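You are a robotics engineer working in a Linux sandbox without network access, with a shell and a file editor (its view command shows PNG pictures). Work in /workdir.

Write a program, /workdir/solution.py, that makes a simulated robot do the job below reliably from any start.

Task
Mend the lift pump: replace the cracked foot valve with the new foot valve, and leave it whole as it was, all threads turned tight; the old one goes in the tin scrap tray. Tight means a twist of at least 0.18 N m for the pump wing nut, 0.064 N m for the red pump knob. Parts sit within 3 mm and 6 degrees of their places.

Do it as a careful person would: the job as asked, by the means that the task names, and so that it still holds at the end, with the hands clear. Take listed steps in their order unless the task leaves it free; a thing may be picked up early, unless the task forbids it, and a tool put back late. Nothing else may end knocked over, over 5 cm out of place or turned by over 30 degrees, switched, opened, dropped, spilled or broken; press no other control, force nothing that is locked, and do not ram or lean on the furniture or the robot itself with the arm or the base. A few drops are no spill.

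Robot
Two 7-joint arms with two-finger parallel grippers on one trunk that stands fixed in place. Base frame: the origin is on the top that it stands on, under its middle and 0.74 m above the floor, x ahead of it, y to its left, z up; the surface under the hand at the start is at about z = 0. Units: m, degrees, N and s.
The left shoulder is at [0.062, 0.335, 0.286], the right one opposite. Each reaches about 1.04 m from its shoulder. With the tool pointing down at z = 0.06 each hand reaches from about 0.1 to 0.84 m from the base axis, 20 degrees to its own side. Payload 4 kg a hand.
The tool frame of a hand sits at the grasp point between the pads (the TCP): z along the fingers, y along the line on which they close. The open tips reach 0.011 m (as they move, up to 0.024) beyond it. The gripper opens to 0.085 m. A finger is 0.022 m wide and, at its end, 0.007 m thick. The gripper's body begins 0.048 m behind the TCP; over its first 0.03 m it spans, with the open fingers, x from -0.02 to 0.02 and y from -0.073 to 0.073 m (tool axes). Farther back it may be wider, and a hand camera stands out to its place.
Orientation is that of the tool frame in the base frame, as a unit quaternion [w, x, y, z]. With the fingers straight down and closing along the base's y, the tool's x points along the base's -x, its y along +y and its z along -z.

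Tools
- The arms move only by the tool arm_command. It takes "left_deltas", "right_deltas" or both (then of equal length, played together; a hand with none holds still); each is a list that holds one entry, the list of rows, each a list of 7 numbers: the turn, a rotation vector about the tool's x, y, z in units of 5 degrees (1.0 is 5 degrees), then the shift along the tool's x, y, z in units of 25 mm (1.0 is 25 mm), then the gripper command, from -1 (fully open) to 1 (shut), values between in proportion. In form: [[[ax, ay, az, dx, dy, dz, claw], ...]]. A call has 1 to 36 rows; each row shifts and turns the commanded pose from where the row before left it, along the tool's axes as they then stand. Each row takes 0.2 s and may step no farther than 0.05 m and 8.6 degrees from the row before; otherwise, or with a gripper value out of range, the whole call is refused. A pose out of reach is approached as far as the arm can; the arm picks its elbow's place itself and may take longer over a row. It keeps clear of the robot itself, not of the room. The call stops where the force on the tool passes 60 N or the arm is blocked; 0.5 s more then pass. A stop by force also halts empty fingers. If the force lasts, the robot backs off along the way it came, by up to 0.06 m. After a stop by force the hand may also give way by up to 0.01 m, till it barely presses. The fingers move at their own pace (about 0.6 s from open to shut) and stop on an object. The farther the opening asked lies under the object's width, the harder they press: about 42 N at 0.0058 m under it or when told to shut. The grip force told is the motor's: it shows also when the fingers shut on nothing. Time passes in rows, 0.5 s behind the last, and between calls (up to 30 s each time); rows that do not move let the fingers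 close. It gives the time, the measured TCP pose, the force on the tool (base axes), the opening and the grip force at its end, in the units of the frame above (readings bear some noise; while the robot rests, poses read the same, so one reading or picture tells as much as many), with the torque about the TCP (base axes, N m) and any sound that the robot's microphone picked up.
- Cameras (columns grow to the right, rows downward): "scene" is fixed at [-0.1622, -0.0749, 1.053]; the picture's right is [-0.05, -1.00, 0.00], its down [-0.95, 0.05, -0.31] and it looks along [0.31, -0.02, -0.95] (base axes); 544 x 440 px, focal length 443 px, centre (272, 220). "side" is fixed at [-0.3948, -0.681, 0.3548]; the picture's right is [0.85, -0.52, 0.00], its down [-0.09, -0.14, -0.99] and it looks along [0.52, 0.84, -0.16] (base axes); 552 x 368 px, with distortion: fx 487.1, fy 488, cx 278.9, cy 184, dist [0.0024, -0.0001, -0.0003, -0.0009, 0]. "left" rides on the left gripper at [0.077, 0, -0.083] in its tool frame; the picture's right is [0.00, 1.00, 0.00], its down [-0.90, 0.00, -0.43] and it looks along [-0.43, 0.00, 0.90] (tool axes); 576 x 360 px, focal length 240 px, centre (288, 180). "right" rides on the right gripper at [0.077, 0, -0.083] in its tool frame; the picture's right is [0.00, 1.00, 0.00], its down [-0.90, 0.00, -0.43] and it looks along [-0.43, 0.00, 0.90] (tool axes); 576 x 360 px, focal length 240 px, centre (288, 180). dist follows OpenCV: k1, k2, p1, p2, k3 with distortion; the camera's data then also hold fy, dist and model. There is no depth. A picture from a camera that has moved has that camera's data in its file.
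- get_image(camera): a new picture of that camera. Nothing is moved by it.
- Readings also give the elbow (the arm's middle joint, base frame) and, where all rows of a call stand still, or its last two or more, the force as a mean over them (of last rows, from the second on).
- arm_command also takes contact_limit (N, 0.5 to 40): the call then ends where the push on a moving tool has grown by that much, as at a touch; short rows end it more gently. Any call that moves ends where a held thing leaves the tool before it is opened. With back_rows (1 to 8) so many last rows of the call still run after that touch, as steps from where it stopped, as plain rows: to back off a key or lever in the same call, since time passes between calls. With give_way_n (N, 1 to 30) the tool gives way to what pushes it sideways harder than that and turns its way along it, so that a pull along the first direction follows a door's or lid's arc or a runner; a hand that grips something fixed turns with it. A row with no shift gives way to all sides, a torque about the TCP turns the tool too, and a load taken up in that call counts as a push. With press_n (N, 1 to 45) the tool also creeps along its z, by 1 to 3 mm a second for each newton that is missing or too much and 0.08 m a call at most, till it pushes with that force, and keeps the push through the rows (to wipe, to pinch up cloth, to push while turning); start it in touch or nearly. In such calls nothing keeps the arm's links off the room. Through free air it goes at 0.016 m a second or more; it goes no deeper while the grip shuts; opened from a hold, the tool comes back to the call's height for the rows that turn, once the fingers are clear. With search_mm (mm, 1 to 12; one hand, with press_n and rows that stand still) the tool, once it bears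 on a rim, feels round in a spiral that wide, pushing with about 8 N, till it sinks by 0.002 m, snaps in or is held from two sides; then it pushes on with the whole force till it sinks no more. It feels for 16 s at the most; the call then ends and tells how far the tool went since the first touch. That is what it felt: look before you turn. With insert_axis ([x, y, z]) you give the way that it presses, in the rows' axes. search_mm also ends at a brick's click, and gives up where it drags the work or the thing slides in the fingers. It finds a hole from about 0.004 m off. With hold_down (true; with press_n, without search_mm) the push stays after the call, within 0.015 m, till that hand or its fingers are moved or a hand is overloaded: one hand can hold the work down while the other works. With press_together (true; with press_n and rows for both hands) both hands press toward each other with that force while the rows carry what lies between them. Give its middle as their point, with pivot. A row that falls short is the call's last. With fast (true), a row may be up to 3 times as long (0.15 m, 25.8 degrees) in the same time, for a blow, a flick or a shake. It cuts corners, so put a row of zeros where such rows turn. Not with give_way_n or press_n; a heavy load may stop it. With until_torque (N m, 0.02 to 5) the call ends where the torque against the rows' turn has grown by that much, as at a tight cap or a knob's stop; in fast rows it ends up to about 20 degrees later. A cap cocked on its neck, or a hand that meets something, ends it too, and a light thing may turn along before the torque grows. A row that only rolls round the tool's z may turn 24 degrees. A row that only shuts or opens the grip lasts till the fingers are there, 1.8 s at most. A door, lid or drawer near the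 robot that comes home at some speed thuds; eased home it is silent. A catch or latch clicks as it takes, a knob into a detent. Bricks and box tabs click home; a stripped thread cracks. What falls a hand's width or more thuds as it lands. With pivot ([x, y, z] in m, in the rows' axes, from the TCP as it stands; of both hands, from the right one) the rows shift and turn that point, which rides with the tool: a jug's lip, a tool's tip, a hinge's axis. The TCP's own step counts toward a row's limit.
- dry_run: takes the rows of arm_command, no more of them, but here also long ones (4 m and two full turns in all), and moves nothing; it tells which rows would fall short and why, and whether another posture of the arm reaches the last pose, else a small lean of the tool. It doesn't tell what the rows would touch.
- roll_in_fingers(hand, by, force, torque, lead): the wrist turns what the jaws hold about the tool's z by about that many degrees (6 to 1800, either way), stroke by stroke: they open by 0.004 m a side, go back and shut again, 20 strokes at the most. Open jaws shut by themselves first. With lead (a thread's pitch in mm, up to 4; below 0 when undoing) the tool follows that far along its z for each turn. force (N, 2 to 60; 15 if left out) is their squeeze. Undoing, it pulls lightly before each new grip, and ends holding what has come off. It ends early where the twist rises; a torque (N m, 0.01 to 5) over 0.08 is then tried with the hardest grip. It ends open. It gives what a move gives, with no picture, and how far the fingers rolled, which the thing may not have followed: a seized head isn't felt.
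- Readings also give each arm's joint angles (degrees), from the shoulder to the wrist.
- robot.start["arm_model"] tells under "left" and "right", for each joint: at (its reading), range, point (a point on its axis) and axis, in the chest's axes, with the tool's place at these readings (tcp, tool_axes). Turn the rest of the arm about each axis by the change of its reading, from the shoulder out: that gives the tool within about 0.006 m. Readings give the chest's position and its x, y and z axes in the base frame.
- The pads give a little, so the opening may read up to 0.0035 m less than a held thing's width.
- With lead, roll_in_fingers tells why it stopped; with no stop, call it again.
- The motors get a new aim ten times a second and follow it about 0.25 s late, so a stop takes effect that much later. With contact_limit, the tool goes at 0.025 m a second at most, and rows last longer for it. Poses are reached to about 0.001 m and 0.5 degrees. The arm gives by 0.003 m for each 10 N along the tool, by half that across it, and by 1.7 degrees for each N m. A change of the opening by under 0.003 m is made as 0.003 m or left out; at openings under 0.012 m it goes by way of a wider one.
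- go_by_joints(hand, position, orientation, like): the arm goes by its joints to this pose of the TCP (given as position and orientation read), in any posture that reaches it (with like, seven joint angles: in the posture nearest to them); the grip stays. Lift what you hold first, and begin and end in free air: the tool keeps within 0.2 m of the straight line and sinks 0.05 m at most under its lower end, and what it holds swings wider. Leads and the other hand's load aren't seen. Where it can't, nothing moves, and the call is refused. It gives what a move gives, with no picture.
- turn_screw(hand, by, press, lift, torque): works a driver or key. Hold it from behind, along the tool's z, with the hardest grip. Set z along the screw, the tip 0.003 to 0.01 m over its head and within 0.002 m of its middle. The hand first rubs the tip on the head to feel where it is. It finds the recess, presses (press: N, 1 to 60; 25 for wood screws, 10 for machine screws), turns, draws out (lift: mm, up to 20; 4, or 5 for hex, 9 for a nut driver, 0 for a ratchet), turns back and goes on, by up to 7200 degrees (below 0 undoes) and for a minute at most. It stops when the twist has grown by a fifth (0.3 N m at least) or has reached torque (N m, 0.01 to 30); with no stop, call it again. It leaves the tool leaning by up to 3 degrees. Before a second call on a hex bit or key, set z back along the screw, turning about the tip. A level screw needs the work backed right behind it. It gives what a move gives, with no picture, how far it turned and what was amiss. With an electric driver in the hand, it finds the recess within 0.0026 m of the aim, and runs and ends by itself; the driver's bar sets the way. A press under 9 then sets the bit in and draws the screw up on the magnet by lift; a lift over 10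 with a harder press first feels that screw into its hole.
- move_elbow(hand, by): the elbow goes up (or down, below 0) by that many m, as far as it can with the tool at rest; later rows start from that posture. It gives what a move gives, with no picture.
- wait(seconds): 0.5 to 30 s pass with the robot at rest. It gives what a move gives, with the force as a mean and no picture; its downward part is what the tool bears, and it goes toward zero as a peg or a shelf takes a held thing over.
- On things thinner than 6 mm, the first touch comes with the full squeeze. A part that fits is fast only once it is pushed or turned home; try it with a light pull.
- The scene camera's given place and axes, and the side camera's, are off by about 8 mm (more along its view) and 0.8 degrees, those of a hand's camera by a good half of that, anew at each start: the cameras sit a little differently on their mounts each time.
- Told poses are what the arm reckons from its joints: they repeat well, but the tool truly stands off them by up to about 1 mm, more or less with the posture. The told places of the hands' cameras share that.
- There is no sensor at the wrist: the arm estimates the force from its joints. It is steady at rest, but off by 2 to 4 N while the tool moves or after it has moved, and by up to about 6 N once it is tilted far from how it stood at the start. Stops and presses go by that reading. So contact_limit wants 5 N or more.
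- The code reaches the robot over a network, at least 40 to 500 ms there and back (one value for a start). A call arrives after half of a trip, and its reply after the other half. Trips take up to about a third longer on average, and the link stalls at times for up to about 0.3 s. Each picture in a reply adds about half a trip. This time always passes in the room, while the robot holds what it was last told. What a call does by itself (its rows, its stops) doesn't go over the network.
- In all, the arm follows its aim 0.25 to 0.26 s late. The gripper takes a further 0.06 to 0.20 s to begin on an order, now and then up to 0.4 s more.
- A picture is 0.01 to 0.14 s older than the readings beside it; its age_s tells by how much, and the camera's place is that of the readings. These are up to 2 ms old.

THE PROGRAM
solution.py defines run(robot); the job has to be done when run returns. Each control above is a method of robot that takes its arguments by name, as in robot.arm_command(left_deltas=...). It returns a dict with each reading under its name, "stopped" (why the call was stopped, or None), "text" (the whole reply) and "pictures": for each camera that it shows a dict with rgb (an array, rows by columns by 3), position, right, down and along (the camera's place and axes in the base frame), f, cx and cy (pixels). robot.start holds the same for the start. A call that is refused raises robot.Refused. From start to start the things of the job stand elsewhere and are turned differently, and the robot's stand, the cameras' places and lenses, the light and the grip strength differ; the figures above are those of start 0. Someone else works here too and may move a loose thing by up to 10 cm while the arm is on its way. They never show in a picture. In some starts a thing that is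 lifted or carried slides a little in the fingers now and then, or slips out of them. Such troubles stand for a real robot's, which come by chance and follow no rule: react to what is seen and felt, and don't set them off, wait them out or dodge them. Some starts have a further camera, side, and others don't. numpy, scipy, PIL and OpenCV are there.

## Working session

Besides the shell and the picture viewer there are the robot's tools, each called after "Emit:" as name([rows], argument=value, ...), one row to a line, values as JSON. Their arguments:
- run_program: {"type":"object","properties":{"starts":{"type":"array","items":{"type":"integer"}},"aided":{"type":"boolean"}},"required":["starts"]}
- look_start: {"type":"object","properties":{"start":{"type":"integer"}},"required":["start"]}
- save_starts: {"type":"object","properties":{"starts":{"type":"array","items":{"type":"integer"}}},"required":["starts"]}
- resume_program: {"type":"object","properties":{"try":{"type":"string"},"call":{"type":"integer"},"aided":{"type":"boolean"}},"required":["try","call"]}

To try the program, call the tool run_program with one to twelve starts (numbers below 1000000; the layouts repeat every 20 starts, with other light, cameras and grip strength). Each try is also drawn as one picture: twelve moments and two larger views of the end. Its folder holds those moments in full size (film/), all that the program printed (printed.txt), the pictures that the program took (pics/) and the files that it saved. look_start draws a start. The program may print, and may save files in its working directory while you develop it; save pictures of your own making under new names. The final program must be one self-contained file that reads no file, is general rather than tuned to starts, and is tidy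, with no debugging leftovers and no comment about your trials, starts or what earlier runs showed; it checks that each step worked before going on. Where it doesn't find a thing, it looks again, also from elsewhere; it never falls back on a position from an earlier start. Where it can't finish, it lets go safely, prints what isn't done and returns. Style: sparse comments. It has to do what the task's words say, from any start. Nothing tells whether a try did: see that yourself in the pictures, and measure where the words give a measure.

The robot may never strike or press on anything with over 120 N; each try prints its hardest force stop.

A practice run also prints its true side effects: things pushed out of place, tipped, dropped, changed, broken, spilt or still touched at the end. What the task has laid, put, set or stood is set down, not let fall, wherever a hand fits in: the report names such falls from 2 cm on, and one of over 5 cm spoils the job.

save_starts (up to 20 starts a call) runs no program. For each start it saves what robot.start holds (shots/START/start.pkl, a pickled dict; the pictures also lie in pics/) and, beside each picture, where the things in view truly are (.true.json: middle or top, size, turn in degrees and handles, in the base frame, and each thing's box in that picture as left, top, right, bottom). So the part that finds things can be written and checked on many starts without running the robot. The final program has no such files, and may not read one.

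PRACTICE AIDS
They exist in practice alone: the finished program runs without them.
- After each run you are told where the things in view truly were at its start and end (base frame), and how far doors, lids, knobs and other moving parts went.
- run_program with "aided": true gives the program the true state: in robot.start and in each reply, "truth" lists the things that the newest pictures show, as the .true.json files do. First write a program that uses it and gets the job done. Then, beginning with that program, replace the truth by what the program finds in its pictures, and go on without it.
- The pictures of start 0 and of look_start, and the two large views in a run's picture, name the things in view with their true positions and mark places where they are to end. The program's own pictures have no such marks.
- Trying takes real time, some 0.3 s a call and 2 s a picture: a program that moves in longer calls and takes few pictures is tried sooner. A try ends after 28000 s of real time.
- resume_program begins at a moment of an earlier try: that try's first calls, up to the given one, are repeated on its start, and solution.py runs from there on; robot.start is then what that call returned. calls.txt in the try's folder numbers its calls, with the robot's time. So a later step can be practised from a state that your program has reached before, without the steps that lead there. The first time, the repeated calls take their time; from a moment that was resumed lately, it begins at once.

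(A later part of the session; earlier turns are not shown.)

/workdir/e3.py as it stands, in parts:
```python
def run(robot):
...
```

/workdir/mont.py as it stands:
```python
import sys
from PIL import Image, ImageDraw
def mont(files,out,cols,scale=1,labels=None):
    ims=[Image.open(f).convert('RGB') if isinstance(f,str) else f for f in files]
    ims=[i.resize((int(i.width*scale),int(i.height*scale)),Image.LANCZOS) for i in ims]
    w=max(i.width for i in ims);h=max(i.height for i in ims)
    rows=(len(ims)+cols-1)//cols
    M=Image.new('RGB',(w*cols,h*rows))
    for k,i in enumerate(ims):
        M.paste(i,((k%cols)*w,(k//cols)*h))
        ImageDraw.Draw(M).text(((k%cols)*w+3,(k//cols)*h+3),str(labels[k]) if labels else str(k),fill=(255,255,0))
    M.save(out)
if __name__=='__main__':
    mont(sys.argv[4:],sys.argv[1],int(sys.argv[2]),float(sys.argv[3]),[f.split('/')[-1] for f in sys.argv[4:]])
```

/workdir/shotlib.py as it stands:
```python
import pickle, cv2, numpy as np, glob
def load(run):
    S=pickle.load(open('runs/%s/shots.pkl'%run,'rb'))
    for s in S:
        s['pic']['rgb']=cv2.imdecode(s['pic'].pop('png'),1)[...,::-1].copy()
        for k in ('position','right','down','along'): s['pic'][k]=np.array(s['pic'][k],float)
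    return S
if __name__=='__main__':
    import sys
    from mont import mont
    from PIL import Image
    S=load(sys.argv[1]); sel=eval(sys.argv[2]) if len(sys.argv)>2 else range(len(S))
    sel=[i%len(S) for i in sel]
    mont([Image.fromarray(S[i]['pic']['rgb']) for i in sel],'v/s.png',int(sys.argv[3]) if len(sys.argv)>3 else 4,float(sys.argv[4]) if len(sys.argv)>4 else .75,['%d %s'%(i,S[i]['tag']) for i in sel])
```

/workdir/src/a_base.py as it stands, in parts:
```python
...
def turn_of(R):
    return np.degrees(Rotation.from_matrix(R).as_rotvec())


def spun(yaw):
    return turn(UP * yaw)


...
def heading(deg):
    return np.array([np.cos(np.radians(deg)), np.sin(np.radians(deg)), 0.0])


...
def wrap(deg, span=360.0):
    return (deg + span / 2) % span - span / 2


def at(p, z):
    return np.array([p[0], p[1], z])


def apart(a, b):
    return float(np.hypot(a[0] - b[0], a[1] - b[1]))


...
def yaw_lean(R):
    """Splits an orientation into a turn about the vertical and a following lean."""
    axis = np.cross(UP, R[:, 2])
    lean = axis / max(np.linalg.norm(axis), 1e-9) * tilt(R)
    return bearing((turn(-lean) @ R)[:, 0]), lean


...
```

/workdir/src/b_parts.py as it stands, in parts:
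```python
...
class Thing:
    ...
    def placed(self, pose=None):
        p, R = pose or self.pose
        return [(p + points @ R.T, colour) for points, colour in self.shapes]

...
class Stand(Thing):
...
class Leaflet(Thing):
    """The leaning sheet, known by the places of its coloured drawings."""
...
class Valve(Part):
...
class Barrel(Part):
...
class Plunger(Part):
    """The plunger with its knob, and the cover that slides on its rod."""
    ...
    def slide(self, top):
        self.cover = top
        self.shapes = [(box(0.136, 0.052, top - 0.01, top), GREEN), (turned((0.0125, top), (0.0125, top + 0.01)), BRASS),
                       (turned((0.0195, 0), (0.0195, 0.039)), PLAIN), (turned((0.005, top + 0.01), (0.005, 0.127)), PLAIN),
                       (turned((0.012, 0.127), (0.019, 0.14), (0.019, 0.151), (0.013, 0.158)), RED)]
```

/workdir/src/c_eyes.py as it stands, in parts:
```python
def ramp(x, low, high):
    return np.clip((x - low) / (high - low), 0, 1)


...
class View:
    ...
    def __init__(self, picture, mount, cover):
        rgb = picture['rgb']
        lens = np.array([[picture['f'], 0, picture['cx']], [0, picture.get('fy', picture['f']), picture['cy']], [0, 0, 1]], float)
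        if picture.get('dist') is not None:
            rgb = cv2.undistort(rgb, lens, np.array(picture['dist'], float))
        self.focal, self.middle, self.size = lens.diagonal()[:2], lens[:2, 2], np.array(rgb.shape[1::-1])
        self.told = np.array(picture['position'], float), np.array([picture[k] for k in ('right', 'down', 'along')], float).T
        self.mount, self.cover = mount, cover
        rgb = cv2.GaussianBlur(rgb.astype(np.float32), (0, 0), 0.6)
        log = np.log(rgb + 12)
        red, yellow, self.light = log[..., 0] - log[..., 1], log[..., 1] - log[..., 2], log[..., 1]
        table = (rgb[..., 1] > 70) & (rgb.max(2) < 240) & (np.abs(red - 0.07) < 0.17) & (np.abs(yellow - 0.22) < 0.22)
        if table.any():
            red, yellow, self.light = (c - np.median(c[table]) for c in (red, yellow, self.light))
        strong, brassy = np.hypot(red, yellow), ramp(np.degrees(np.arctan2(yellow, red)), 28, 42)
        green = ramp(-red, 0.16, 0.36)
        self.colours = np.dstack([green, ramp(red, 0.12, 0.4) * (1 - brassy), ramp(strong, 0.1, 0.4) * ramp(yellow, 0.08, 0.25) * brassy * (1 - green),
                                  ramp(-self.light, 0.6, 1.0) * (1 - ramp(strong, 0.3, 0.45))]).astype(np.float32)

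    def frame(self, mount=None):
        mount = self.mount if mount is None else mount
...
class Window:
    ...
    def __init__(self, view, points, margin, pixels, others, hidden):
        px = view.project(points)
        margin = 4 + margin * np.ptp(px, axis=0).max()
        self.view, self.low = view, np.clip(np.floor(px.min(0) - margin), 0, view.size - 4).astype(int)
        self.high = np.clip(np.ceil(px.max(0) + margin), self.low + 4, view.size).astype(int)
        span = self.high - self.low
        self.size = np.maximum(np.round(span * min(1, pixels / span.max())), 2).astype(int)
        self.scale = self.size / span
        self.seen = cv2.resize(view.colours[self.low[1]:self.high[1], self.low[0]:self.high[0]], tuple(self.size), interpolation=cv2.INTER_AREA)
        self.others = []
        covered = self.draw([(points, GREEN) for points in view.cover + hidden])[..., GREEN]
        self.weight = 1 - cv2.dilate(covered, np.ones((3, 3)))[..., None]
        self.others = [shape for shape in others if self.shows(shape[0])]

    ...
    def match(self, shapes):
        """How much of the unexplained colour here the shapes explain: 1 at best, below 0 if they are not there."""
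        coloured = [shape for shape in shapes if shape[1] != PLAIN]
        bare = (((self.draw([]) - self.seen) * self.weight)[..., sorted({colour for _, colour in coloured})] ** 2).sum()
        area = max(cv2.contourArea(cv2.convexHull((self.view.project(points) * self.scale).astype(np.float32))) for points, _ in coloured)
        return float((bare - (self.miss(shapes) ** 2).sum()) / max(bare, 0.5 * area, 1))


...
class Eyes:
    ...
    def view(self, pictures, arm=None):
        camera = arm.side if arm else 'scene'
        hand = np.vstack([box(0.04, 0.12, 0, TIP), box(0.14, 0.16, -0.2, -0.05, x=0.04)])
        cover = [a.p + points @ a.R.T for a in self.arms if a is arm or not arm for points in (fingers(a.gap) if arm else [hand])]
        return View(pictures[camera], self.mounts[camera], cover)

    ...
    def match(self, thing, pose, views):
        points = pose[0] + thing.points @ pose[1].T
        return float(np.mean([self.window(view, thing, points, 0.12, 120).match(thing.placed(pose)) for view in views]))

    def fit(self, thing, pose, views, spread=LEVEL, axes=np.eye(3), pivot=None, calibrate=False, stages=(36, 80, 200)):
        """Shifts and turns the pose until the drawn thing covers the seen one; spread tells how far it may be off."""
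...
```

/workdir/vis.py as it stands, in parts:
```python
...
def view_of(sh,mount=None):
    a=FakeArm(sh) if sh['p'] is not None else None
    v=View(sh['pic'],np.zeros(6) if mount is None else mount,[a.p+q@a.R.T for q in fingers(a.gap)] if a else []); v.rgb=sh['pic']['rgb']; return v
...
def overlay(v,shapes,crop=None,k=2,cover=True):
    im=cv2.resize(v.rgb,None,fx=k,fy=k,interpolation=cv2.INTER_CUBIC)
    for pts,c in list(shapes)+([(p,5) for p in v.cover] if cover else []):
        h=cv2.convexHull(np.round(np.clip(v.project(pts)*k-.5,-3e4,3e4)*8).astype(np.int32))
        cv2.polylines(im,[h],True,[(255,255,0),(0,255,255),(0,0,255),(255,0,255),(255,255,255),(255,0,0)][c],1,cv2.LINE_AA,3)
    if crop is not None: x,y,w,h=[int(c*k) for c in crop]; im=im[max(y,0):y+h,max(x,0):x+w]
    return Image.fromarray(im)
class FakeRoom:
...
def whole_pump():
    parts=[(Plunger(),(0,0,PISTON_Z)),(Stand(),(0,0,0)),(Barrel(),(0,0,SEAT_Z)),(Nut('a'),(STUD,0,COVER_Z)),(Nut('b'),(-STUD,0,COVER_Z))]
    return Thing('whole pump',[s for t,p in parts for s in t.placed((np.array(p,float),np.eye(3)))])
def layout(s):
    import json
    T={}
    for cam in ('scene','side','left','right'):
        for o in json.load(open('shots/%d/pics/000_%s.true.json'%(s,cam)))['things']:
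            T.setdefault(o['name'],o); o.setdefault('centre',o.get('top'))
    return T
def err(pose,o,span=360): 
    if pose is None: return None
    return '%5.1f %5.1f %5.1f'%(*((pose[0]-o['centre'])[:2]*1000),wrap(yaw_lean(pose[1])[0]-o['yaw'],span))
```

View /workdir/start0/pics/000_scene.png

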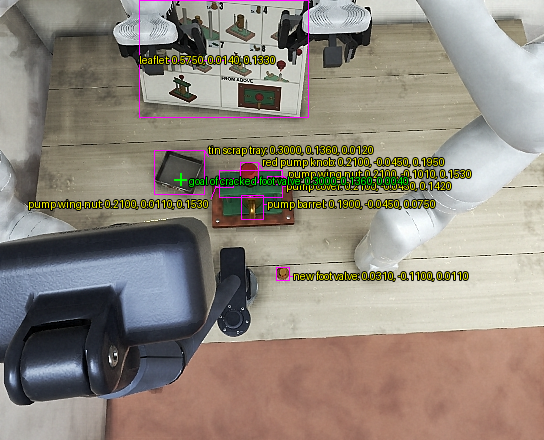

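```bash
cd /workdir && cat > lay2.py <<'E'
from vis import *
for s in range(20):
    L=layout(s); f=lambda n:'%6.3f %6.3f %4d'%(*L[n]['centre'][:2],L[n]['yaw'])
    print('%2d'%s,'pump',f('pump cover'),'| tray',f('tin scrap tray'),'| new',f('new foot valve')[:13],'| leaf',f('leaflet'))
E
python3 lay2.py; python3 - <<'E'
import shotlib
for r in ('022_start0','022_start7','022_start8','022_start15','023_start0','025_start0'):
    S=shotlib.load(r); print(r,[ '%d%s:%s'%(i,s['side'][0],s['tag']) for i,s in enumerate(S)])
print(S[0]['truth'])
E
cat t4.py t5.py | head -60
```

```text
 0 pump  0.210 -0.045  -90 | tray  0.300  0.136 -111 | new  0.031 -0.110 | leaf  0.575  0.014  -99
 1 pump  0.210  0.055  -90 | tray  0.182  0.245 -101 | new  0.295 -0.184 | leaf  0.532  0.060 -105
 2 pump  0.210  0.005  -90 | tray  0.115  0.208  -97 | new  0.287 -0.381 | leaf  0.529 -0.124  -94
 3 pump  0.455  0.090 -180 | tray  0.675  0.173 -170 | new  0.241  0.221 | leaf  0.525 -0.305 -174
 4 pump  0.260  0.105  -90 | tray  0.222  0.343  -75 | new  0.261 -0.146 | leaf  0.602 -0.002  -75
 5 pump  0.210  0.005  -90 | tray  0.160  0.197  -58 | new  0.063 -0.110 | leaf  0.505  0.006  -97
 6 pump  0.210  0.055  -90 | tray  0.315  0.228  -63 | new  0.073 -0.187 | leaf  0.620 -0.005  -89
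 7 pump  0.455  0.090 -180 | tray  0.634  0.019  171 | new  0.543  0.237 | leaf  0.470 -0.231  178
 8 pump  0.260  0.155  -90 | tray  0.271  0.398  -69 | new  0.230 -0.228 | leaf  0.561  0.188  -84
 9 pump  0.210  0.005  -90 | tray  0.209  0.237 -102 | new  0.199 -0.187 | leaf  0.542 -0.100 -102
10 pump  0.355  0.090 -180 | tray  0.563  0.173 -161 | new  0.328 -0.032 | leaf  0.409 -0.248 -170
11 pump  0.210  0.005  -90 | tray  0.259  0.219  -95 | new  0.166 -0.283 | leaf  0.500 -0.019 -102
12 pump  0.210  0.005  -90 | tray  0.164  0.176  -77 | new  0.275 -0.266 | leaf  0.572 -0.074  -96
13 pump  0.210  0.055  -90 | tray  0.255  0.273  -98 | new  0.243 -0.303 | leaf  0.512 -0.072  -84
14 pump  0.160  0.005  -90 | tray  0.170  0.187   14 | new  0.200 -0.189 | leaf  0.563 -0.067  -87
15 pump  0.260  0.105  -90 | tray  0.295  0.340 -121 | new  0.095 -0.236 | leaf  0.554  0.130  -96
16 pump  0.260  0.105  -90 | tray  0.325  0.286  -80 | new  0.156 -0.254 | leaf  0.574  0.063  -97
17 pump  0.210  0.105  -90 | tray  0.227  0.334  -73 | new  0.344 -0.344 | leaf  0.586  0.130  -97
18 pump  0.210  0.055  -90 | tray  0.252  0.253 -104 | new  0.277 -0.169 | leaf  0.541  0.072 -102
19 pump  0.260  0.105  -90 | tray  0.353  0.287  -62 | new  0.370 -0.152 | leaf  0.615  0.088  -89
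022_start0 ['0r:rest', '1l:calibrate', '2l:calibrate', '3l:calibrate', '4s:survey', '5l:undone nut', '6l:lifted nut', '7l:carried nut', '8l:left nut', '9l:undone nut', '10l:lifted nut', '11l:carried nut', '12l:left nut', '13l:hover top', '14l:lifted top', '15l:carried top', '16l:left top', '17l:hover barrel', '18l:lifted barrel', '19l:carried barrel', '20l:left barrel', '21l:hover old', '22l:lifted old', '23l:carried old', '24l:left old', '25l:hover new', '26l:lifted new', '27l:carried new', '28l:left new', '29l:hover barrel', '30l:lifted barrel', '31l:carried barrel', '32l:left barrel', '33l:hover top', '34l:lifted top', '35l:carried top', '36l:cover on', '37l:left top', '38l:hover nut', '39l:hover nut', '40l:lifted nut', '41l:carried nut', '42l:left nut', '43l:tight nut', '44l:hover nut', '45l:hover nut', '46l:lifted nut', '47l:carried nut', '48l:left nut', '49l:tight nut', '50l:rest']
022_start7 ['0r:rest', '1l:calibrate', '2l:calibrate', '3l:calibrate', '4s:survey', '5l:undone nut', '6l:lifted nut', '7l:carried nut', '8l:left nut', '9l:undone nut', '10l:lifted nut', '11l:carried nut', '12l:left nut', '13l:hover top', '14l:lifted top', '15l:carried top', '16l:left top', '17l:hover barrel', '18l:lifted barrel', '19l:carried barrel', '20l:left barrel', '21l:hover old', '22l:lifted old', '23l:carried old', '24l:left old', '25l:hover new', '26l:lifted new', '27l:carried new', '28l:left new', '29l:hover barrel', '30l:lifted barrel', '31l:carried barrel', '32l:left barrel', '33l:hover top', '34l:lifted top', '35l:carried top', '36l:cover on', '37l:left top', '38l:hover nut', '39l:hover nut', '40l:lifted nut', '41l:carried nut', '42l:failed', '43s:failed']
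022_start8 ['0l:rest', '1r:calibrate', '2r:calibrate', '3r:calibrate', '4s:survey', '5r:undone nut', '6r:lifted nut', '7r:carried nut', '8r:left nut', '9r:undone nut', '10r:lifted nut', '11r:carried nut', '12r:left nut', '13r:hover top', '14r:lifted top', '15r:carried top', '16r:left top', '17r:hover barrel', '18r:lifted barrel', '19r:failed', '20s:failed']
022_start15 ['0l:rest', '1r:calibrate', '2r:calibrate', '3r:calibrate', '4s:survey', '5r:undone nut', '6r:lifted nut', '7r:carried nut', '8r:left nut', '9r:undone nut', '10r:lifted nut', '11r:carried nut', '12r:left nut', '13r:hover top', '14r:lifted top', '15r:carried top', '16r:left top', '17r:hover barrel', '18r:lifted barrel', '19r:carried barrel', '20r:left barrel', '21r:hover old', '22r:lifted old', '23r:carried old', '24r:left old', '25r:rest', '26l:calibrate', '27l:calibrate', '28l:calibrate', '29l:hover new', '30l:lifted new', '31l:carried new', '32l:left new', '33l:rest', '34r:hover new', '35r:lifted new', '36r:carried new', '37r:left new', '38r:hover barrel', '39r:lifted barrel', '40r:carried barrel', '41r:left barrel', '42r:hover top', '43r:lifted top', '44r:carried top', '45r:cover on', '46r:left top', '47r:hover nut', '48r:hover nut', '49r:lifted nut', '50r:carried nut', '51r:left nut', '52r:tight nut', '53r:hover nut', '54r:hover nut', '55r:lifted nut', '56r:carried nut', '57r:left nut', '58r:tight nut', '59r:failed', '60s:failed']
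023_start0 ['0l:hover nut', '1l:lifted nut', '2l:dropped nut', '3l:fallen nut', '4l:fallen nut', '5l:fallen nut', '6l:hover nut', '7l:lifted nut', '8l:dropped nut', '9l:fallen nut', '10l:fallen nut', '11l:fallen nut']
025_start0 ['0l:hover new', '1l:lifted new', '2l:dropped new']
[{'name': 'new foot valve', 'centre': [0.031, -0.11, 0.011], 'size': [0.032, 0.032, 0.022], 'yaw': -149.0, 'tilt': 0, 'foot_top_z': [0.0, 0.022]}, {'name': 'pump barrel', 'centre': [0.331, 0.256, 0.045], 'size': [0.05, 0.088, 0.09], 'yaw': -45.0, 'tilt': 0, 'foot_top_z': [0.0, 0.09]}, {'name': 'pump plunger', 'centre': [0.224, -0.24, 0.067], 'size': [0.042, 0.041, 0.134], 'yaw': -135.0, 'tilt': 0, 'foot_top_z': [0.0, 0.134]}, {'name': 'pump cover', 'centre': [0.224, -0.239, 0.049], 'size': [0.138, 0.054, 0.02], 'yaw': -135.0, 'tilt': 0, 'foot_top_z': [0.039, 0.059]}, {'name': 'pump wing nut', 'centre': [0.331, -0.105, 0.011], 'size': [0.038, 0.015, 0.022], 'yaw': -12.0, 'tilt': 0, 'foot_top_z': [0.0, 0.022]}, {'name': 'pump wing nut', 'centre': [0.33, -0.044, 0.011], 'size': [0.038, 0.015, 0.022], 'yaw': 4.0, 'tilt': 0, 'foot_top_z': [0.0, 0.022]}, {'name': 'red pump knob', 'centre': [0.224, -0.24, 0.143], 'size': [0.038, 0.038, 0.031], 'yaw': -135.0, 'tilt': 0, 'foot_top_z': [0.127, 0.158]}, {'name': 'cracked foot valve', 'centre': [0.299, 0.136, 0.015], 'size': [0.032, 0.032, 0.022], 'yaw': -75.0, 'tilt': 0, 'foot_top_z': [0.004, 0.026]}, {'name': 'tin scrap tray', 'top': [0.3, 0.136, 0.004], 'size': [0.09, 0.08], 'yaw': -111.0}, {'name': 'tin scrap tray', 'centre': [0.3, 0.136, 0.012], 'size': [0.1, 0.09, 0.024], 'yaw': -111.0, 'tilt': 0, 'foot_top_z': [0.0, 0.024]}]
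from vis import *
ims=[]
for s in (1,2,15,19):
    st=pickle.load(open('shots/%d/start.pkl'%s,'rb')); L=layout(s); room=FakeRoom(); E=Eyes(None,room,[Arm(R0(st),k) for k in('right','left')]); v=E.view(st['pictures'])
    t=Leaflet(); t.p,t.R=at(L['leaflet']['centre'],0),spun(L['leaflet']['yaw'])
    v.rgb=st['pictures']['scene']['rgb']; pose=E.fit(t,t.pose,[v],(.03,.03,0,0,0,30)); print(E.match(t,t.pose,[v]),E.match(t,pose,[v]),np.round(E.blobs(v,t)).tolist(),np.round(v.project(t.placed()[0][0].mean(0))))
    ims.append(overlay(v,[(p,4) for p,c in t.placed(pose)],crop=(160,0,280,200),k=1.5))
mont(ims,'v/a.png',4,1)
from vis import *
acc=0;n=0; ims=[]
U,V=np.meshgrid(np.arange(-220,220),np.arange(170,-170,-1)); Q=np.dstack([U,.589*V,132.5+.808*V])/1000
for s in range(20):
    st=pickle.load(open('shots/%d/start.pkl'%s,'rb')); L=layout(s); room=FakeRoom(); E=Eyes(None,room); v=E.view(st['pictures'])
    P=whole_pump(); E.fit(P,(at(L['pump cover']['centre'],0),spun(L['pump cover']['yaw'])),[v],(0,)*6,calibrate=True)
    px=(v.project(at(L['leaflet']['centre'],0)+Q@spun(L['leaflet']['yaw']).T)-.5).astype(np.float32)
    c=cv2.remap(np.dstack([v.colours[...,[1,0,2]],np.ones(v.light.shape,np.float32)]),px,None,cv2.INTER_LINEAR)
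    acc=acc+c
    if s in(8,19): ims.append(c[...,:3])
ims.append(acc[...,:3]/np.maximum(acc[...,3:],1))
out=[]
for im in ims:
    im=cv2.resize((im*255).astype(np.uint8),None,fx=1.3,fy=1.3)
    for g in range(-200,201,50): cv2.line(im,(int((g+220)*1.3),0),(int((g+220)*1.3),999),(90,90,90)); cv2.putText(im,str(g),(int((g+220)*1.3),12),0,.4,(255,255,255))
    for g in range(-150,151,50): cv2.line(im,(0,int((170-g)*1.3)),(999,int((170-g)*1.3)),(90,90,90)); cv2.putText(im,str(g),(0,int((170-g)*1.3)),0,.4,(255,255,255))
    out.append(Image.fromarray(im))
mont(out,'v/a.png',3,1)
```

```bash
cd /workdir && cat > t6.py <<'E'
from vis import *
import time,sys
rng=np.random.default_rng(0)
_,cams,M=pickle.load(open('dims.pkl','rb'))
for run in('022_start0','022_start7','022_start8','022_start15'):
    S=shotlib.load(run); L=layout(int(run.split('start')[1])); c=at(L['pump cover']['centre'],0); y=L['pump cover']['yaw']
    for rep in range(2):
        room=FakeRoom(); E=Eyes(None,room,[]); P=whole_pump(); m=np.zeros(6)
        V=[view_of(s,m) for s in S[1:4]]
        t=time.time()
        pose=c+np.r_[rng.normal(0,.012,2),0],spun(y+rng.normal(0,4))
        pose=E.fit(P,pose,V,(.03,.03,0,0,0,20),calibrate=True)
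        print(run,err(pose,L['pump cover']),'mount',np.round(m*[1e3,1e3,1e3,1,1,1],2),'match %.2f'%E.match(P,pose,V),'flip %.2f'%E.match(P,(pose[0],pose[1]@spun(180)),V),'%.1fs'%(time.time()-t))
    print('    ref',np.round(M[cams[run,S[1]['side']]]*[1e3,1e3,1e3,1,1,1],2))
    if run=='022_start0': mont([overlay(v,P.placed(pose),k=1) for v in V],'v/a.png',3,1)
E
python3 t6.py
```

```text
022_start0  -1.0  -1.3  -0.6 mount [ 1.32 -3.16 17.68 -0.38 -0.11  0.4 ] match 0.93 flip 0.88 0.6s
022_start0  -0.9  -1.2   0.6 mount [-0.34 -3.28 17.64 -0.41  0.45 -0.69] match 0.93 flip 0.88 0.4s
    ref [ 0.07 -1.73 18.54 -0.18  0.06 -0.04]
022_start7   0.7  -0.7   0.9 mount [-2.33 -0.42 -1.07 -0.31  0.38 -0.48] match 0.91 flip 0.85 0.7s
022_start7   0.6  -0.7   0.0 mount [-1.51 -0.08 -1.19 -0.24  0.08  0.3 ] match 0.91 flip 0.85 1.0s
    ref [-1.23  0.58 -0.5  -0.14  0.02  0.37]
022_start8  -0.3  -0.7   0.2 mount [ 0.4  -4.31  6.1  -0.54  0.07  0.06] match 0.92 flip 0.86 0.7s
022_start8  -0.3  -0.7  -0.1 mount [ 0.86 -3.99  6.03 -0.47 -0.06  0.34] match 0.92 flip 0.86 0.6s
    ref [ 0.98 -4.27  6.56 -0.49 -0.07  0.34]
022_start15   0.6  -1.0   0.2 mount [ 1.01 -1.75  2.14 -0.21 -0.05 -0.34] match 0.93 flip 0.88 0.7s
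022_start15   0.5  -1.0  -0.2 mount [ 1.6  -1.65  2.2  -0.18 -0.23 -0.01] match 0.93 flip 0.88 0.8s
    ref [ 1.34 -1.7   1.89 -0.27 -0.28 -0.08]
```

View /workdir/v/a.png

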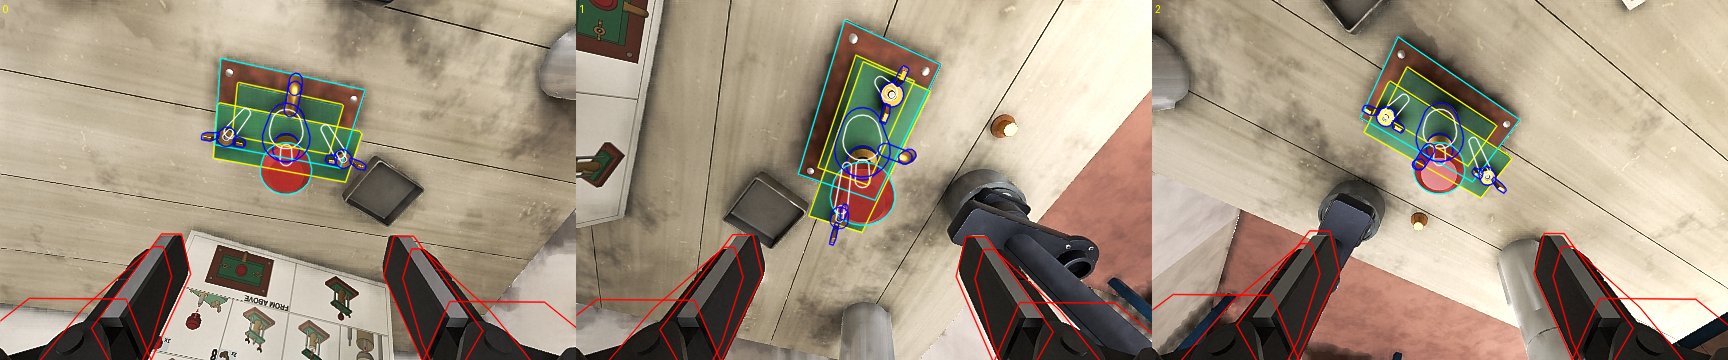

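```bash
cd /workdir && cat >> vis.py <<'E'
def true_things(sh,L=None):
    out=[]; T=[o for o in sh['truth'] if 'foot_top_z' in o]; by={o['name']:o for o in T}
    for o in T:
        n=o['name']; p=at(o['centre'],o['foot_top_z'][0]); t=None
        if 'wing nut' in n: t=Nut('nut')
        elif 'new foot' in n: t=Valve('new',BRASS)
        elif 'cracked' in n: t=Valve('old',BLACK)
        elif 'barrel' in n: t=Barrel(); p=p+.0195*heading(o['yaw']+90)
        elif 'cover' in n and 'red pump knob' in by:
            t=Plunger(); t.name='top'; p=at(p,by['red pump knob']['foot_top_z'][1]-.158); t.slide(o['foot_top_z'][0]+.01-p[2])
        if t: t.p,t.R,t.tilt=p,spun(o['yaw']),o['tilt']; out.append(t)
    if L:
        for t,n in((Stand(),'pump cover'),(Leaflet(),'leaflet')):
            t.p,t.R=at(L[n]['centre'],0),spun(L[n]['yaw']); out.append(t)
    return out
E
cat > t7.py <<'E'
from vis import *
import time,sys
rng=np.random.default_rng(0)
_,cams,M=pickle.load(open('dims.pkl','rb'))
ims=[]
for run in('022_start0','022_start7','022_start8','022_start15'):
    S=shotlib.load(run); L=layout(int(run.split('start')[1])); out=[]
    for i,sh in enumerate(S):
        w=sh['tag'].split()
        if w[0] not in('hover','left','undone'): continue
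        room=FakeRoom(); room.things=true_things(sh,L); E=Eyes(None,room,[]); v=view_of(sh,M[cams[run,sh['side']]].copy())
        th=min([t for t in room.things if t.name==w[1]],key=lambda t:apart(t.p,sh['p']))
        pose=th.p+np.r_[rng.normal(0,.003,2),0],th.R@spun(rng.normal(0,6))
        pose=E.fit(th,pose,[v])
        m=E.match(th,pose,[v]); e=(pose[0]-th.p)*1000
        out.append('%2d %-13s %4.1f %4.1f %5.1f m%.2f'%(i,sh['tag'],e[0],e[1],0 if w[1] in('old','new') else wrap(yaw_lean(pose[1])[0]-th.yaw),m))
        if run=='022_start7' and i in(5,8,13,17,21,24,25,28,32): ims.append(overlay(v,th.placed(pose),k=1.5,crop=(168,90,240,200)))
    print(run); print('\n'.join(' | '.join(out[k:k+3]) for k in range(0,len(out),3)))
mont(ims,'v/a.png',5,1)
E
python3 t7.py
```

```text
022_start0
 5 undone nut    -0.2 -1.2   0.4 m0.80 |  8 left nut      -1.3 -0.9   0.3 m0.91 |  9 undone nut     0.8 -0.4   0.3 m0.73
12 left nut      -1.1  0.1  -0.2 m0.88 | 13 hover top     -1.7 -0.6  -0.1 m0.90 | 16 left top      -0.9 -1.2   0.4 m0.93
17 hover barrel  -0.1 -1.4  -0.2 m0.78 | 20 left barrel    0.4 -0.8  -0.7 m0.93 | 21 hover old      0.4 -0.8   0.0 m0.82
24 left old       0.6 -2.1   0.0 m0.93 | 25 hover new     -0.8 -0.3   0.0 m0.93 | 28 left new      -1.4  0.2   0.0 m0.92
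29 hover barrel   0.3 -0.8  -0.7 m0.93 | 32 left barrel   -0.2 -1.8  -0.4 m0.87 | 33 hover top     -0.6 -1.1   0.4 m0.93
37 left top      -1.9 -0.3  -0.0 m0.89 | 38 hover nut     -1.4 -1.0   0.2 m0.90 | 39 hover nut     -1.4 -0.9   0.2 m0.91
42 left nut      -0.2 -1.5   0.7 m0.80 | 44 hover nut     -1.0  0.0  -0.1 m0.90 | 45 hover nut     -2.1 -0.9   0.1 m0.90
48 left nut      -0.0 -1.1  -0.5 m0.77
022_start7
 5 undone nut     0.3 -0.1   0.2 m0.80 |  8 left nut      -0.1  0.4   0.5 m0.91 |  9 undone nut     0.2  0.1   0.0 m0.88
12 left nut       0.3 -0.5  -0.5 m0.81 | 13 hover top      0.4 -0.7   0.1 m0.88 | 16 left top       0.9 -0.7   0.5 m0.92
17 hover barrel   0.2 -0.2   0.3 m0.75 | 20 left barrel    0.5 -1.3   0.9 m0.91 | 21 hover old     -0.2  0.5   0.0 m0.86
24 left old       1.0 -1.0   0.0 m0.91 | 25 hover new      0.4 -1.1   0.0 m0.91 | 28 left new      -0.4  1.0   0.0 m0.32
29 hover barrel   0.3 -1.3   0.8 m0.91 | 32 left barrel    0.4 -0.1   0.2 m0.86 | 33 hover top      0.8 -0.8   0.7 m0.93
37 left top       0.9 -0.4   0.3 m0.89 | 38 hover nut      0.2  0.2   0.2 m0.90 | 39 hover nut      0.5  0.3  -0.1 m0.92
022_start8
 5 undone nut    -0.2 -0.2  -0.8 m0.82 |  8 left nut       0.2 -0.0  -0.3 m0.87 |  9 undone nut    -0.4 -0.5  -0.2 m0.89
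12 left nut      -1.4  0.1  -1.0 m0.78 | 13 hover top     -0.0 -0.6  -0.3 m0.89 | 16 left top       0.0 -0.4   0.0 m0.86
17 hover barrel  -0.5 -0.3   0.3 m0.82
022_start15
 5 undone nut     0.3 -0.5  -1.0 m0.77 |  8 left nut      -0.1 -0.6  -0.6 m0.91 |  9 undone nut     0.2 -0.8   0.0 m0.82
12 left nut       0.5 -1.3  -0.7 m0.91 | 13 hover top      0.6 -0.7   0.0 m0.89 | 16 left top       0.9 -0.6  -0.2 m0.94
17 hover barrel  -0.2 -0.6   0.7 m0.84 | 20 left barrel    0.1 -0.3   0.6 m0.95 | 21 hover old     -0.3 -0.9   0.0 m0.86
24 left old       2.4  0.5   0.0 m0.90 | 29 hover new      0.1  0.4   0.0 m0.91 | 32 left new       0.1  0.8   0.0 m0.49
34 hover new      1.6  0.3   0.0 m0.38 | 37 left new      -0.2 -1.0   0.0 m0.33 | 38 hover barrel   0.1 -0.0   0.6 m0.95
41 left barrel   -0.2 -0.0   0.9 m0.85 | 42 hover top      0.9 -0.8  -0.1 m0.93 | 46 left top       0.7 -0.7  -0.2 m0.89
47 hover nut     -0.2 -0.4  -0.4 m0.90 | 48 hover nut      0.1 -0.6  -0.3 m0.91 | 51 left nut       0.1 -1.1  -0.9 m0.75
53 hover nut      0.5 -1.4  -0.5 m0.90 | 54 hover nut      0.7 -1.2  -0.3 m0.92 | 57 left nut      -0.3 -1.0  -0.9 m0.87
```

View /workdir/v/a.png

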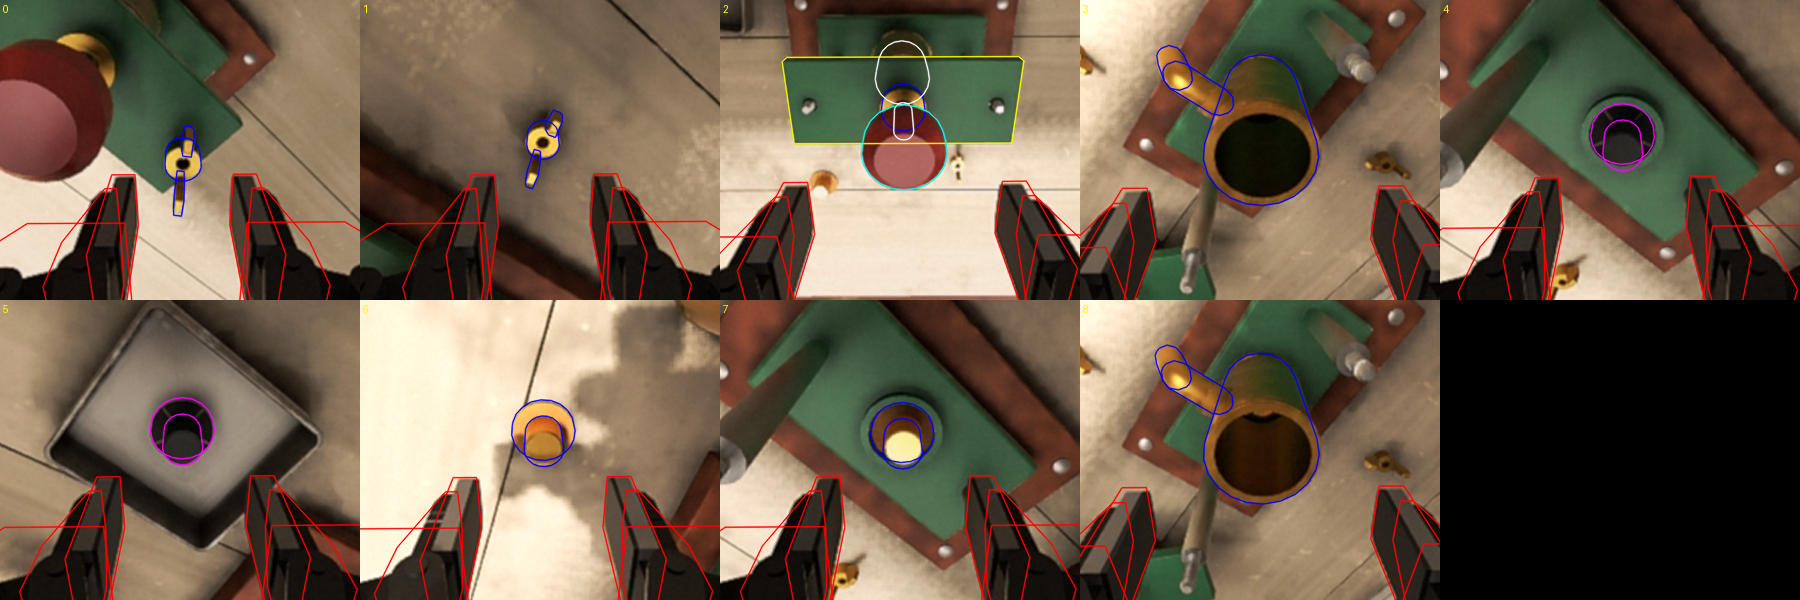

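```bash
cd /workdir && cat > t8.py <<'E'
from vis import *
ims=[]
for run,i in(('022_start7',28),('022_start15',32),('022_start15',34),('022_start7',27),('022_start7',41),('022_start15',49)):
    sh=shotlib.load(run)[i]; v=view_of(sh); sl=np.s_[110:290,198:378]
    ims.append(Image.fromarray(cv2.resize(v.rgb[sl],None,fx=1.6,fy=1.6)))
    c=v.colours[sl]; im=np.clip(np.dstack([c[...,1]+c[...,2],c[...,0]+c[...,2],c[...,3]]),0,1)
    ims.append(Image.fromarray(cv2.resize((im*255).astype(np.uint8),None,fx=1.6,fy=1.6)))
mont(ims,'v/a.png',6,1)
E
python3 t8.py
```

```text
(no output)
```

View /workdir/v/a.png

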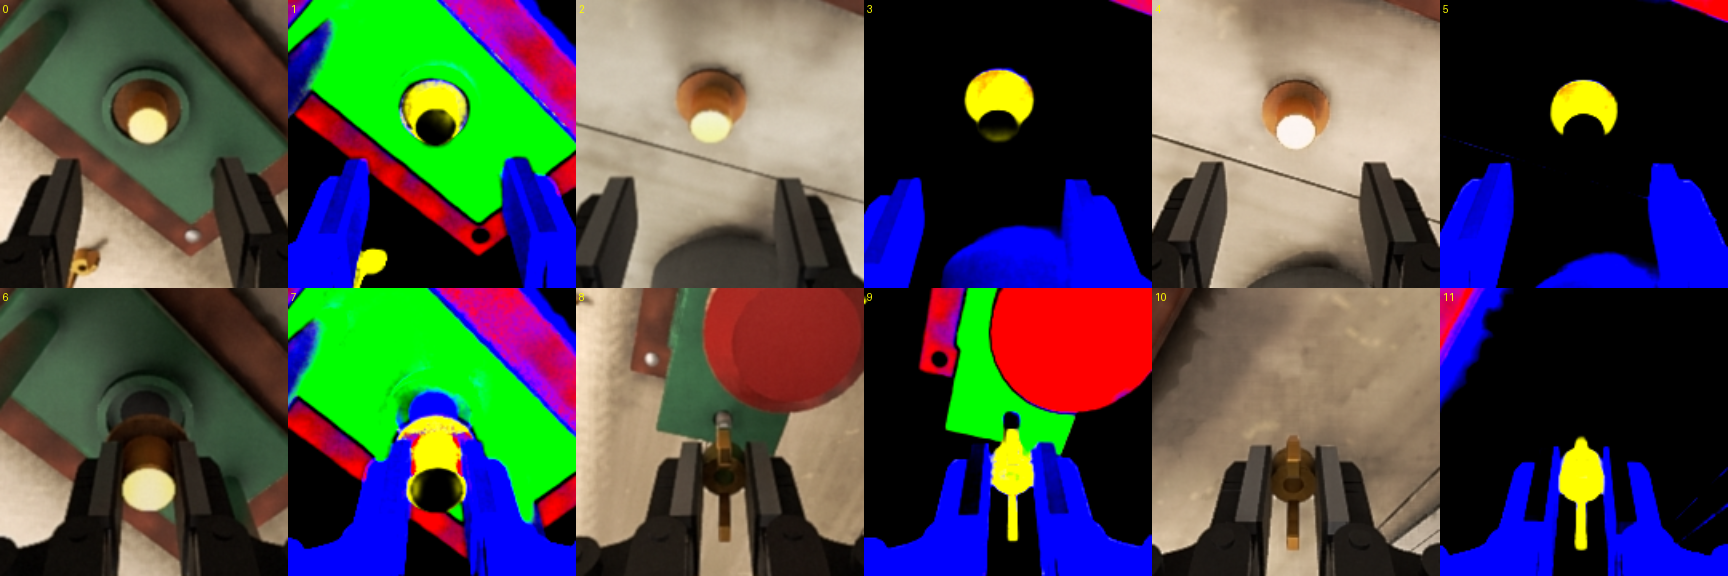

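```bash
cd /workdir && python3 - <<'E'
import re
s=open('src/c_eyes.py').read()
s=s.replace("""ramp(-self.light, 0.6, 1.0) * (1 - ramp(strong, 0.3, 0.45))]).astype(np.float32)
""","""ramp(-self.light, 0.6, 1.0) * (1 - ramp(strong, 0.3, 0.45))]).astype(np.float32)
        self.glare = (ramp(rgb[..., 1], 215, 235) * (1 - self.colours[..., BRASS])).astype(np.float32)
""")
s=s.replace("""        self.seen = cv2.resize(view.colours[self.low[1]:self.high[1], self.low[0]:self.high[0]], tuple(self.size), interpolation=cv2.INTER_AREA)
""","""        self.seen, glare = (cv2.resize(layer[self.low[1]:self.high[1], self.low[0]:self.high[0]], tuple(self.size), interpolation=cv2.INTER_AREA)
                            for layer in (view.colours, view.glare))
""")
s=s.replace("""        self.weight = 1 - cv2.dilate(covered, np.ones((3, 3)))[..., None]
""","""        self.weight = np.dstack([1 - cv2.dilate(covered, np.ones((3, 3)))] * 4)
        self.weight[..., BRASS] *= 1 - glare
""")
open('src/c_eyes.py','w').write(s)
E
python3 t7.py | grep -o '[0-9]* [a-z]* new[^|]*'
cat > t9.py <<'E'
from vis import *
import time,sys
rng=np.random.default_rng(0)
_,cams,M=pickle.load(open('dims.pkl','rb'))
ims=[]
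for run in('022_start0','022_start7','022_start8','022_start15'):
    S=shotlib.load(run); L=layout(int(run.split('start')[1])); out=[]
    for i,sh in enumerate(S):
        w=sh['tag'].split()
        if w[0] not in('lifted','carried'): continue
        room=FakeRoom(); room.things=true_things(sh,L); E=Eyes(None,room,[]); v=view_of(sh,M[cams[run,sh['side']]].copy())
        th=min([t for t in room.things if t.name==w[1]],key=lambda t:apart(t.p,sh['p']))
        off,Q=sh['held'][1]; R=sh['R']; pose0=sh['p']+R@off,R@Q; grip=sh['p']+R[:,2]*.017
        pose=E.fit(th,pose0,[v],(.002,.0005,.002,.7,3,2),R,grip,stages=(80,200))
        m0=E.match(th,pose0,[v]); m=E.match(th,pose,[v]); e=R.T@(pose[0]-pose0[0])*1000; r=R.T@turn_of(pose[1]@pose0[1].T)
        out.append('%2d %-7s %-6s %4.1f %4.1f %4.1f r %4.1f %4.1f %4.1f m%.2f %.2f T %4.1f %4.1f %4.1f t%d'%(i,w[0],w[1],*e,*r,m0,m,*(R.T@(th.p-pose0[0])*1000),th.tilt))
        if run=='022_start7' and i in(6,14,18,22,26,31,35,40,41,23): ims.append(overlay(v,th.placed(pose),k=1.3,crop=(158,110,260,240)))
    print(run); print('\n'.join(' | '.join(out[k:k+2]) for k in range(0,len(out),2)))
mont(ims,'v/a.png',5,1)
E
python3 t9.py
```

```text
25 hover new     -0.6 -0.3   0.0 m0.92 
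28 left new      -1.4  0.2   0.0 m0.93
25 hover new      0.4 -1.1   0.0 m0.91 
28 left new      -0.5  1.2   0.0 m0.70
29 hover new      0.1  0.4   0.0 m0.91 
32 left new      -0.1  0.8   0.0 m0.77
34 hover new      0.8  0.1   0.0 m0.82 
37 left new      -0.2 -1.1   0.0 m0.73 
022_start0
 6 lifted  nut    -1.3  0.4  3.1 r -0.1  1.2  5.3 m0.80 0.97 T  0.5 -0.4 -0.7 t0 |  7 carried nut    -2.2  0.1  2.2 r  0.2  1.1  5.4 m0.82 0.95 T  0.4 -0.6 -0.2 t0
10 lifted  nut    -2.0 -0.7  5.9 r  0.7 12.8 -0.5 m0.41 0.60 T  0.1  0.0 -0.4 t0 | 11 carried nut    -0.3 -0.1  4.0 r  0.7 13.8 -0.1 m0.46 0.64 T  0.4 -0.6  0.0 t0
14 lifted  top    -3.7  0.7  1.8 r -0.2 -0.4 -0.0 m0.82 0.88 T -1.3  0.4  0.3 t0 | 15 carried top    -4.2  1.0  2.2 r -0.2 -1.1 -0.2 m0.88 0.95 T -1.1 -0.4 -0.6 t0
18 lifted  barrel  1.8  0.6  3.5 r -0.7  2.2 -0.8 m0.87 0.94 T  0.2  0.2  0.5 t0 | 19 carried barrel  0.6  1.9  4.1 r -1.3  1.4 -0.8 m0.84 0.91 T  1.0 -0.1  1.1 t0
22 lifted  old     2.0 -0.7  1.7 r  0.7 -3.1  0.2 m0.74 0.80 T  0.0 -0.3  0.4 t0 | 23 carried old    -1.3 -0.7  5.0 r  0.4 -2.1  0.3 m0.79 0.95 T -0.1  0.3  0.8 t0
26 lifted  new    -2.5  0.0  4.8 r  0.0 -4.7 -0.0 m0.86 0.97 T  0.3 -0.6  0.2 t0 | 27 carried new    -2.7 -0.1  3.8 r  0.0 -3.0  0.1 m0.90 0.96 T -0.2 -1.0 -0.1 t0
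30 lifted  barrel  0.8  1.6  3.5 r -1.1  1.0 -0.3 m0.85 0.91 T  1.3 -0.1  0.9 t0 | 31 carried barrel  1.5  0.2  2.0 r -0.0  2.1 -0.1 m0.90 0.92 T -0.2  0.4 -0.3 t1
34 lifted  top    -3.2  1.0  2.9 r -0.4 -0.8 -0.0 m0.90 0.95 T -0.6 -0.2  0.3 t0 | 35 carried top    -3.7  1.0  1.4 r -0.3 -0.7  0.2 m0.85 0.91 T -0.7  0.7  0.8 t0
40 lifted  nut    -1.7  0.1  1.8 r -1.1  1.3 -0.4 m0.89 0.93 T  0.6 -0.2 -0.5 t0 | 41 carried nut    -0.8  0.4  2.4 r -0.1  1.6 -0.3 m0.86 0.90 T -0.7 -0.6 -0.2 t0
46 lifted  nut    -4.0  0.6  3.4 r -0.8  1.1  0.0 m0.85 0.94 T -2.5  0.3  2.1 t0 | 47 carried nut    -1.2  0.1  3.3 r -0.7  5.0  0.2 m0.86 0.95 T -0.6 -0.2  1.0 t1
022_start7
 6 lifted  nut    -0.6  0.1  4.6 r -1.6  8.5 11.4 m0.41 0.81 T -0.1  0.3  0.5 t0 |  7 carried nut     0.3 -0.8  2.5 r -1.7 10.1  8.4 m0.50 0.77 T -0.7  0.2  1.2 t0
10 lifted  nut    -1.0  0.5  3.0 r  0.3  2.2 -7.9 m0.60 0.94 T  0.6 -0.8 -0.4 t0 | 11 carried nut    -0.9  0.9  1.6 r -0.0  2.3 -7.4 m0.60 0.91 T  0.6 -0.3 -1.2 t0
14 lifted  top     1.0 -0.8  1.6 r  0.1  1.2 -0.2 m0.80 0.81 T  0.4  0.3  0.0 t0 | 15 carried top    -2.1 -1.2  2.5 r  0.3 -0.1 -0.3 m0.91 0.94 T -0.2 -0.6 -0.7 t0
18 lifted  barrel  0.4 -0.8  2.2 r  0.9  1.7  0.4 m0.93 0.94 T  0.4  0.1 -0.9 t0 | 19 carried barrel  0.3 -1.2  2.0 r  1.5  1.7  1.3 m0.90 0.91 T  0.9 -0.4 -0.7 t0
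22 lifted  old     2.6 -0.3  0.1 r  0.2 -0.8  0.4 m0.77 0.80 T  0.2 -0.4 -0.6 t0 | 23 carried old    -3.0 -0.4  3.8 r  0.2 -6.3  0.5 m0.84 0.93 T -0.5 -0.1 -0.9 t0
26 lifted  new    -2.1  0.5  4.2 r -0.1 -6.8 -0.2 m0.89 0.96 T -0.2 -0.4  0.4 t0 | 27 carried new    -4.3 -0.5  6.1 r  0.2 -10.5  0.2 m0.41 0.58 T  0.2 -0.2 -0.1 t0
30 lifted  barrel  0.4 -1.8  2.6 r  1.8  2.0  0.8 m0.91 0.92 T  1.1  0.0 -0.3 t0 | 31 carried barrel  1.1 -0.9  1.7 r  0.4  1.5 -0.8 m0.85 0.88 T  0.9 -0.6  0.0 t0
34 lifted  top    -1.6 -0.1  3.0 r -0.1  0.1 -0.3 m0.92 0.94 T  0.0  0.9  0.2 t0 | 35 carried top    -0.6  0.5  2.7 r -0.3  0.5 -0.0 m0.81 0.82 T  0.1  0.6 -0.6 t1
40 lifted  nut    -0.9 -0.7  1.6 r -0.1  0.4 -0.3 m0.84 0.94 T -0.1 -0.7 -1.1 t0 | 41 carried nut    -1.9  0.5  4.4 r -0.2  0.8 -0.1 m0.82 0.93 T  1.3  0.4  0.9 t4
022_start8
 6 lifted  nut    -2.2 -0.2  5.0 r -0.8  3.8  6.8 m0.60 0.92 T -0.3  0.0 -0.2 t0 |  7 carried nut    -2.3 -0.9  4.6 r -0.4  2.6  7.1 m0.53 0.93 T -0.1 -1.1  0.0 t0
10 lifted  nut    -0.7 -0.9  3.9 r  1.3  3.7 -7.7 m0.65 0.93 T -0.7 -0.1  0.3 t0 | 11 carried nut    -0.3 -1.0  2.4 r  0.6  3.2 -7.5 m0.70 0.92 T -0.2 -1.0 -0.4 t0
14 lifted  top     0.8 -0.0 -0.9 r  0.2  0.3  0.2 m0.84 0.83 T  0.2 -0.3 -0.0 t0 | 15 carried top    -0.0 -0.8  0.6 r  0.5  0.0  0.1 m0.95 0.95 T  0.5 -0.5 -0.8 t0
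18 lifted  barrel  0.1 -1.7  3.1 r  0.4  1.7  0.1 m0.90 0.94 T -0.4 -0.4  0.3 t0
022_start15
 6 lifted  nut    -1.0 -0.2  3.1 r -0.3  2.4  5.0 m0.73 0.95 T  0.0  0.1  0.1 t0 |  7 carried nut    -2.6 -0.9  4.2 r  0.0  1.9  5.3 m0.67 0.96 T  0.1 -0.7  0.8 t0
10 lifted  nut    -0.2 -0.4  1.7 r  0.7  2.6 -7.3 m0.71 0.96 T -0.2 -0.0 -0.4 t0 | 11 carried nut    -0.3 -0.7  1.7 r  0.4  2.3 -7.3 m0.73 0.95 T  0.9  0.0 -0.5 t0
14 lifted  top     0.4  1.2  0.1 r -0.4  0.1  0.4 m0.83 0.83 T  0.8  0.2 -1.0 t0 | 15 carried top     0.2  0.5  1.1 r -0.1 -0.1  0.0 m0.92 0.95 T  1.0  0.5 -0.7 t0
18 lifted  barrel  0.4 -0.8  1.8 r  0.2  1.8  0.1 m0.94 0.95 T -0.1 -0.3  0.4 t0 | 19 carried barrel -0.9 -1.1  2.1 r  0.9  0.7  0.5 m0.93 0.93 T  0.0 -0.1 -0.4 t0
22 lifted  old     2.1  0.2  1.7 r -0.0 -1.1  0.9 m0.75 0.79 T  0.2 -0.3  0.2 t0 | 23 carried old     1.9  0.2 -2.2 r -0.8  0.9  0.7 m0.90 0.91 T -1.3  0.2  3.2 t10
30 lifted  new    -5.9  0.1  7.5 r  0.0 -0.8 -0.4 m0.84 0.96 T -1.2  0.3  0.1 t0 | 31 carried new    -6.4 -0.0  7.8 r -0.0 -2.6 -0.6 m0.84 0.96 T -1.0  0.1  1.0 t0
35 lifted  new    -4.0  0.4  4.1 r -0.0 -6.7 -0.1 m0.85 0.95 T -1.5 -0.2 -0.1 t0 | 36 carried new    -4.5 -0.1  3.4 r  0.1 -6.1 -0.0 m0.71 0.87 T -1.5 -0.3 -0.5 t0
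39 lifted  barrel -0.6 -1.2  1.9 r  0.8  0.8  0.1 m0.92 0.93 T -0.1 -0.7 -1.0 t0 | 40 carried barrel -2.7 -1.4  2.7 r  0.1 -0.1 -2.4 m0.90 0.97 T -1.6  0.1  3.0 t2
43 lifted  top    -0.7  1.3  1.4 r -0.4 -0.5  0.3 m0.91 0.94 T  0.3  1.5 -0.2 t0 | 44 carried top    -1.3  1.4  3.1 r -0.7 -0.6  0.2 m0.82 0.86 T -0.9  0.9  1.0 t0
49 lifted  nut    -2.4 -0.4  3.7 r  0.1  1.5  0.1 m0.90 0.97 T  0.1 -0.1  0.2 t0 | 50 carried nut    -2.2  0.1  3.3 r  0.1  2.5  0.3 m0.90 0.95 T -0.5 -0.3 -0.3 t0
55 lifted  nut    -1.9 -0.5 -0.4 r -0.3  1.3  0.4 m0.76 0.92 T -4.0  0.6  0.3 t0 | 56 carried nut    -0.1 -0.4  1.6 r -0.1  1.3 -0.3 m0.86 0.91 T -0.3 -0.5  1.4 t2
```

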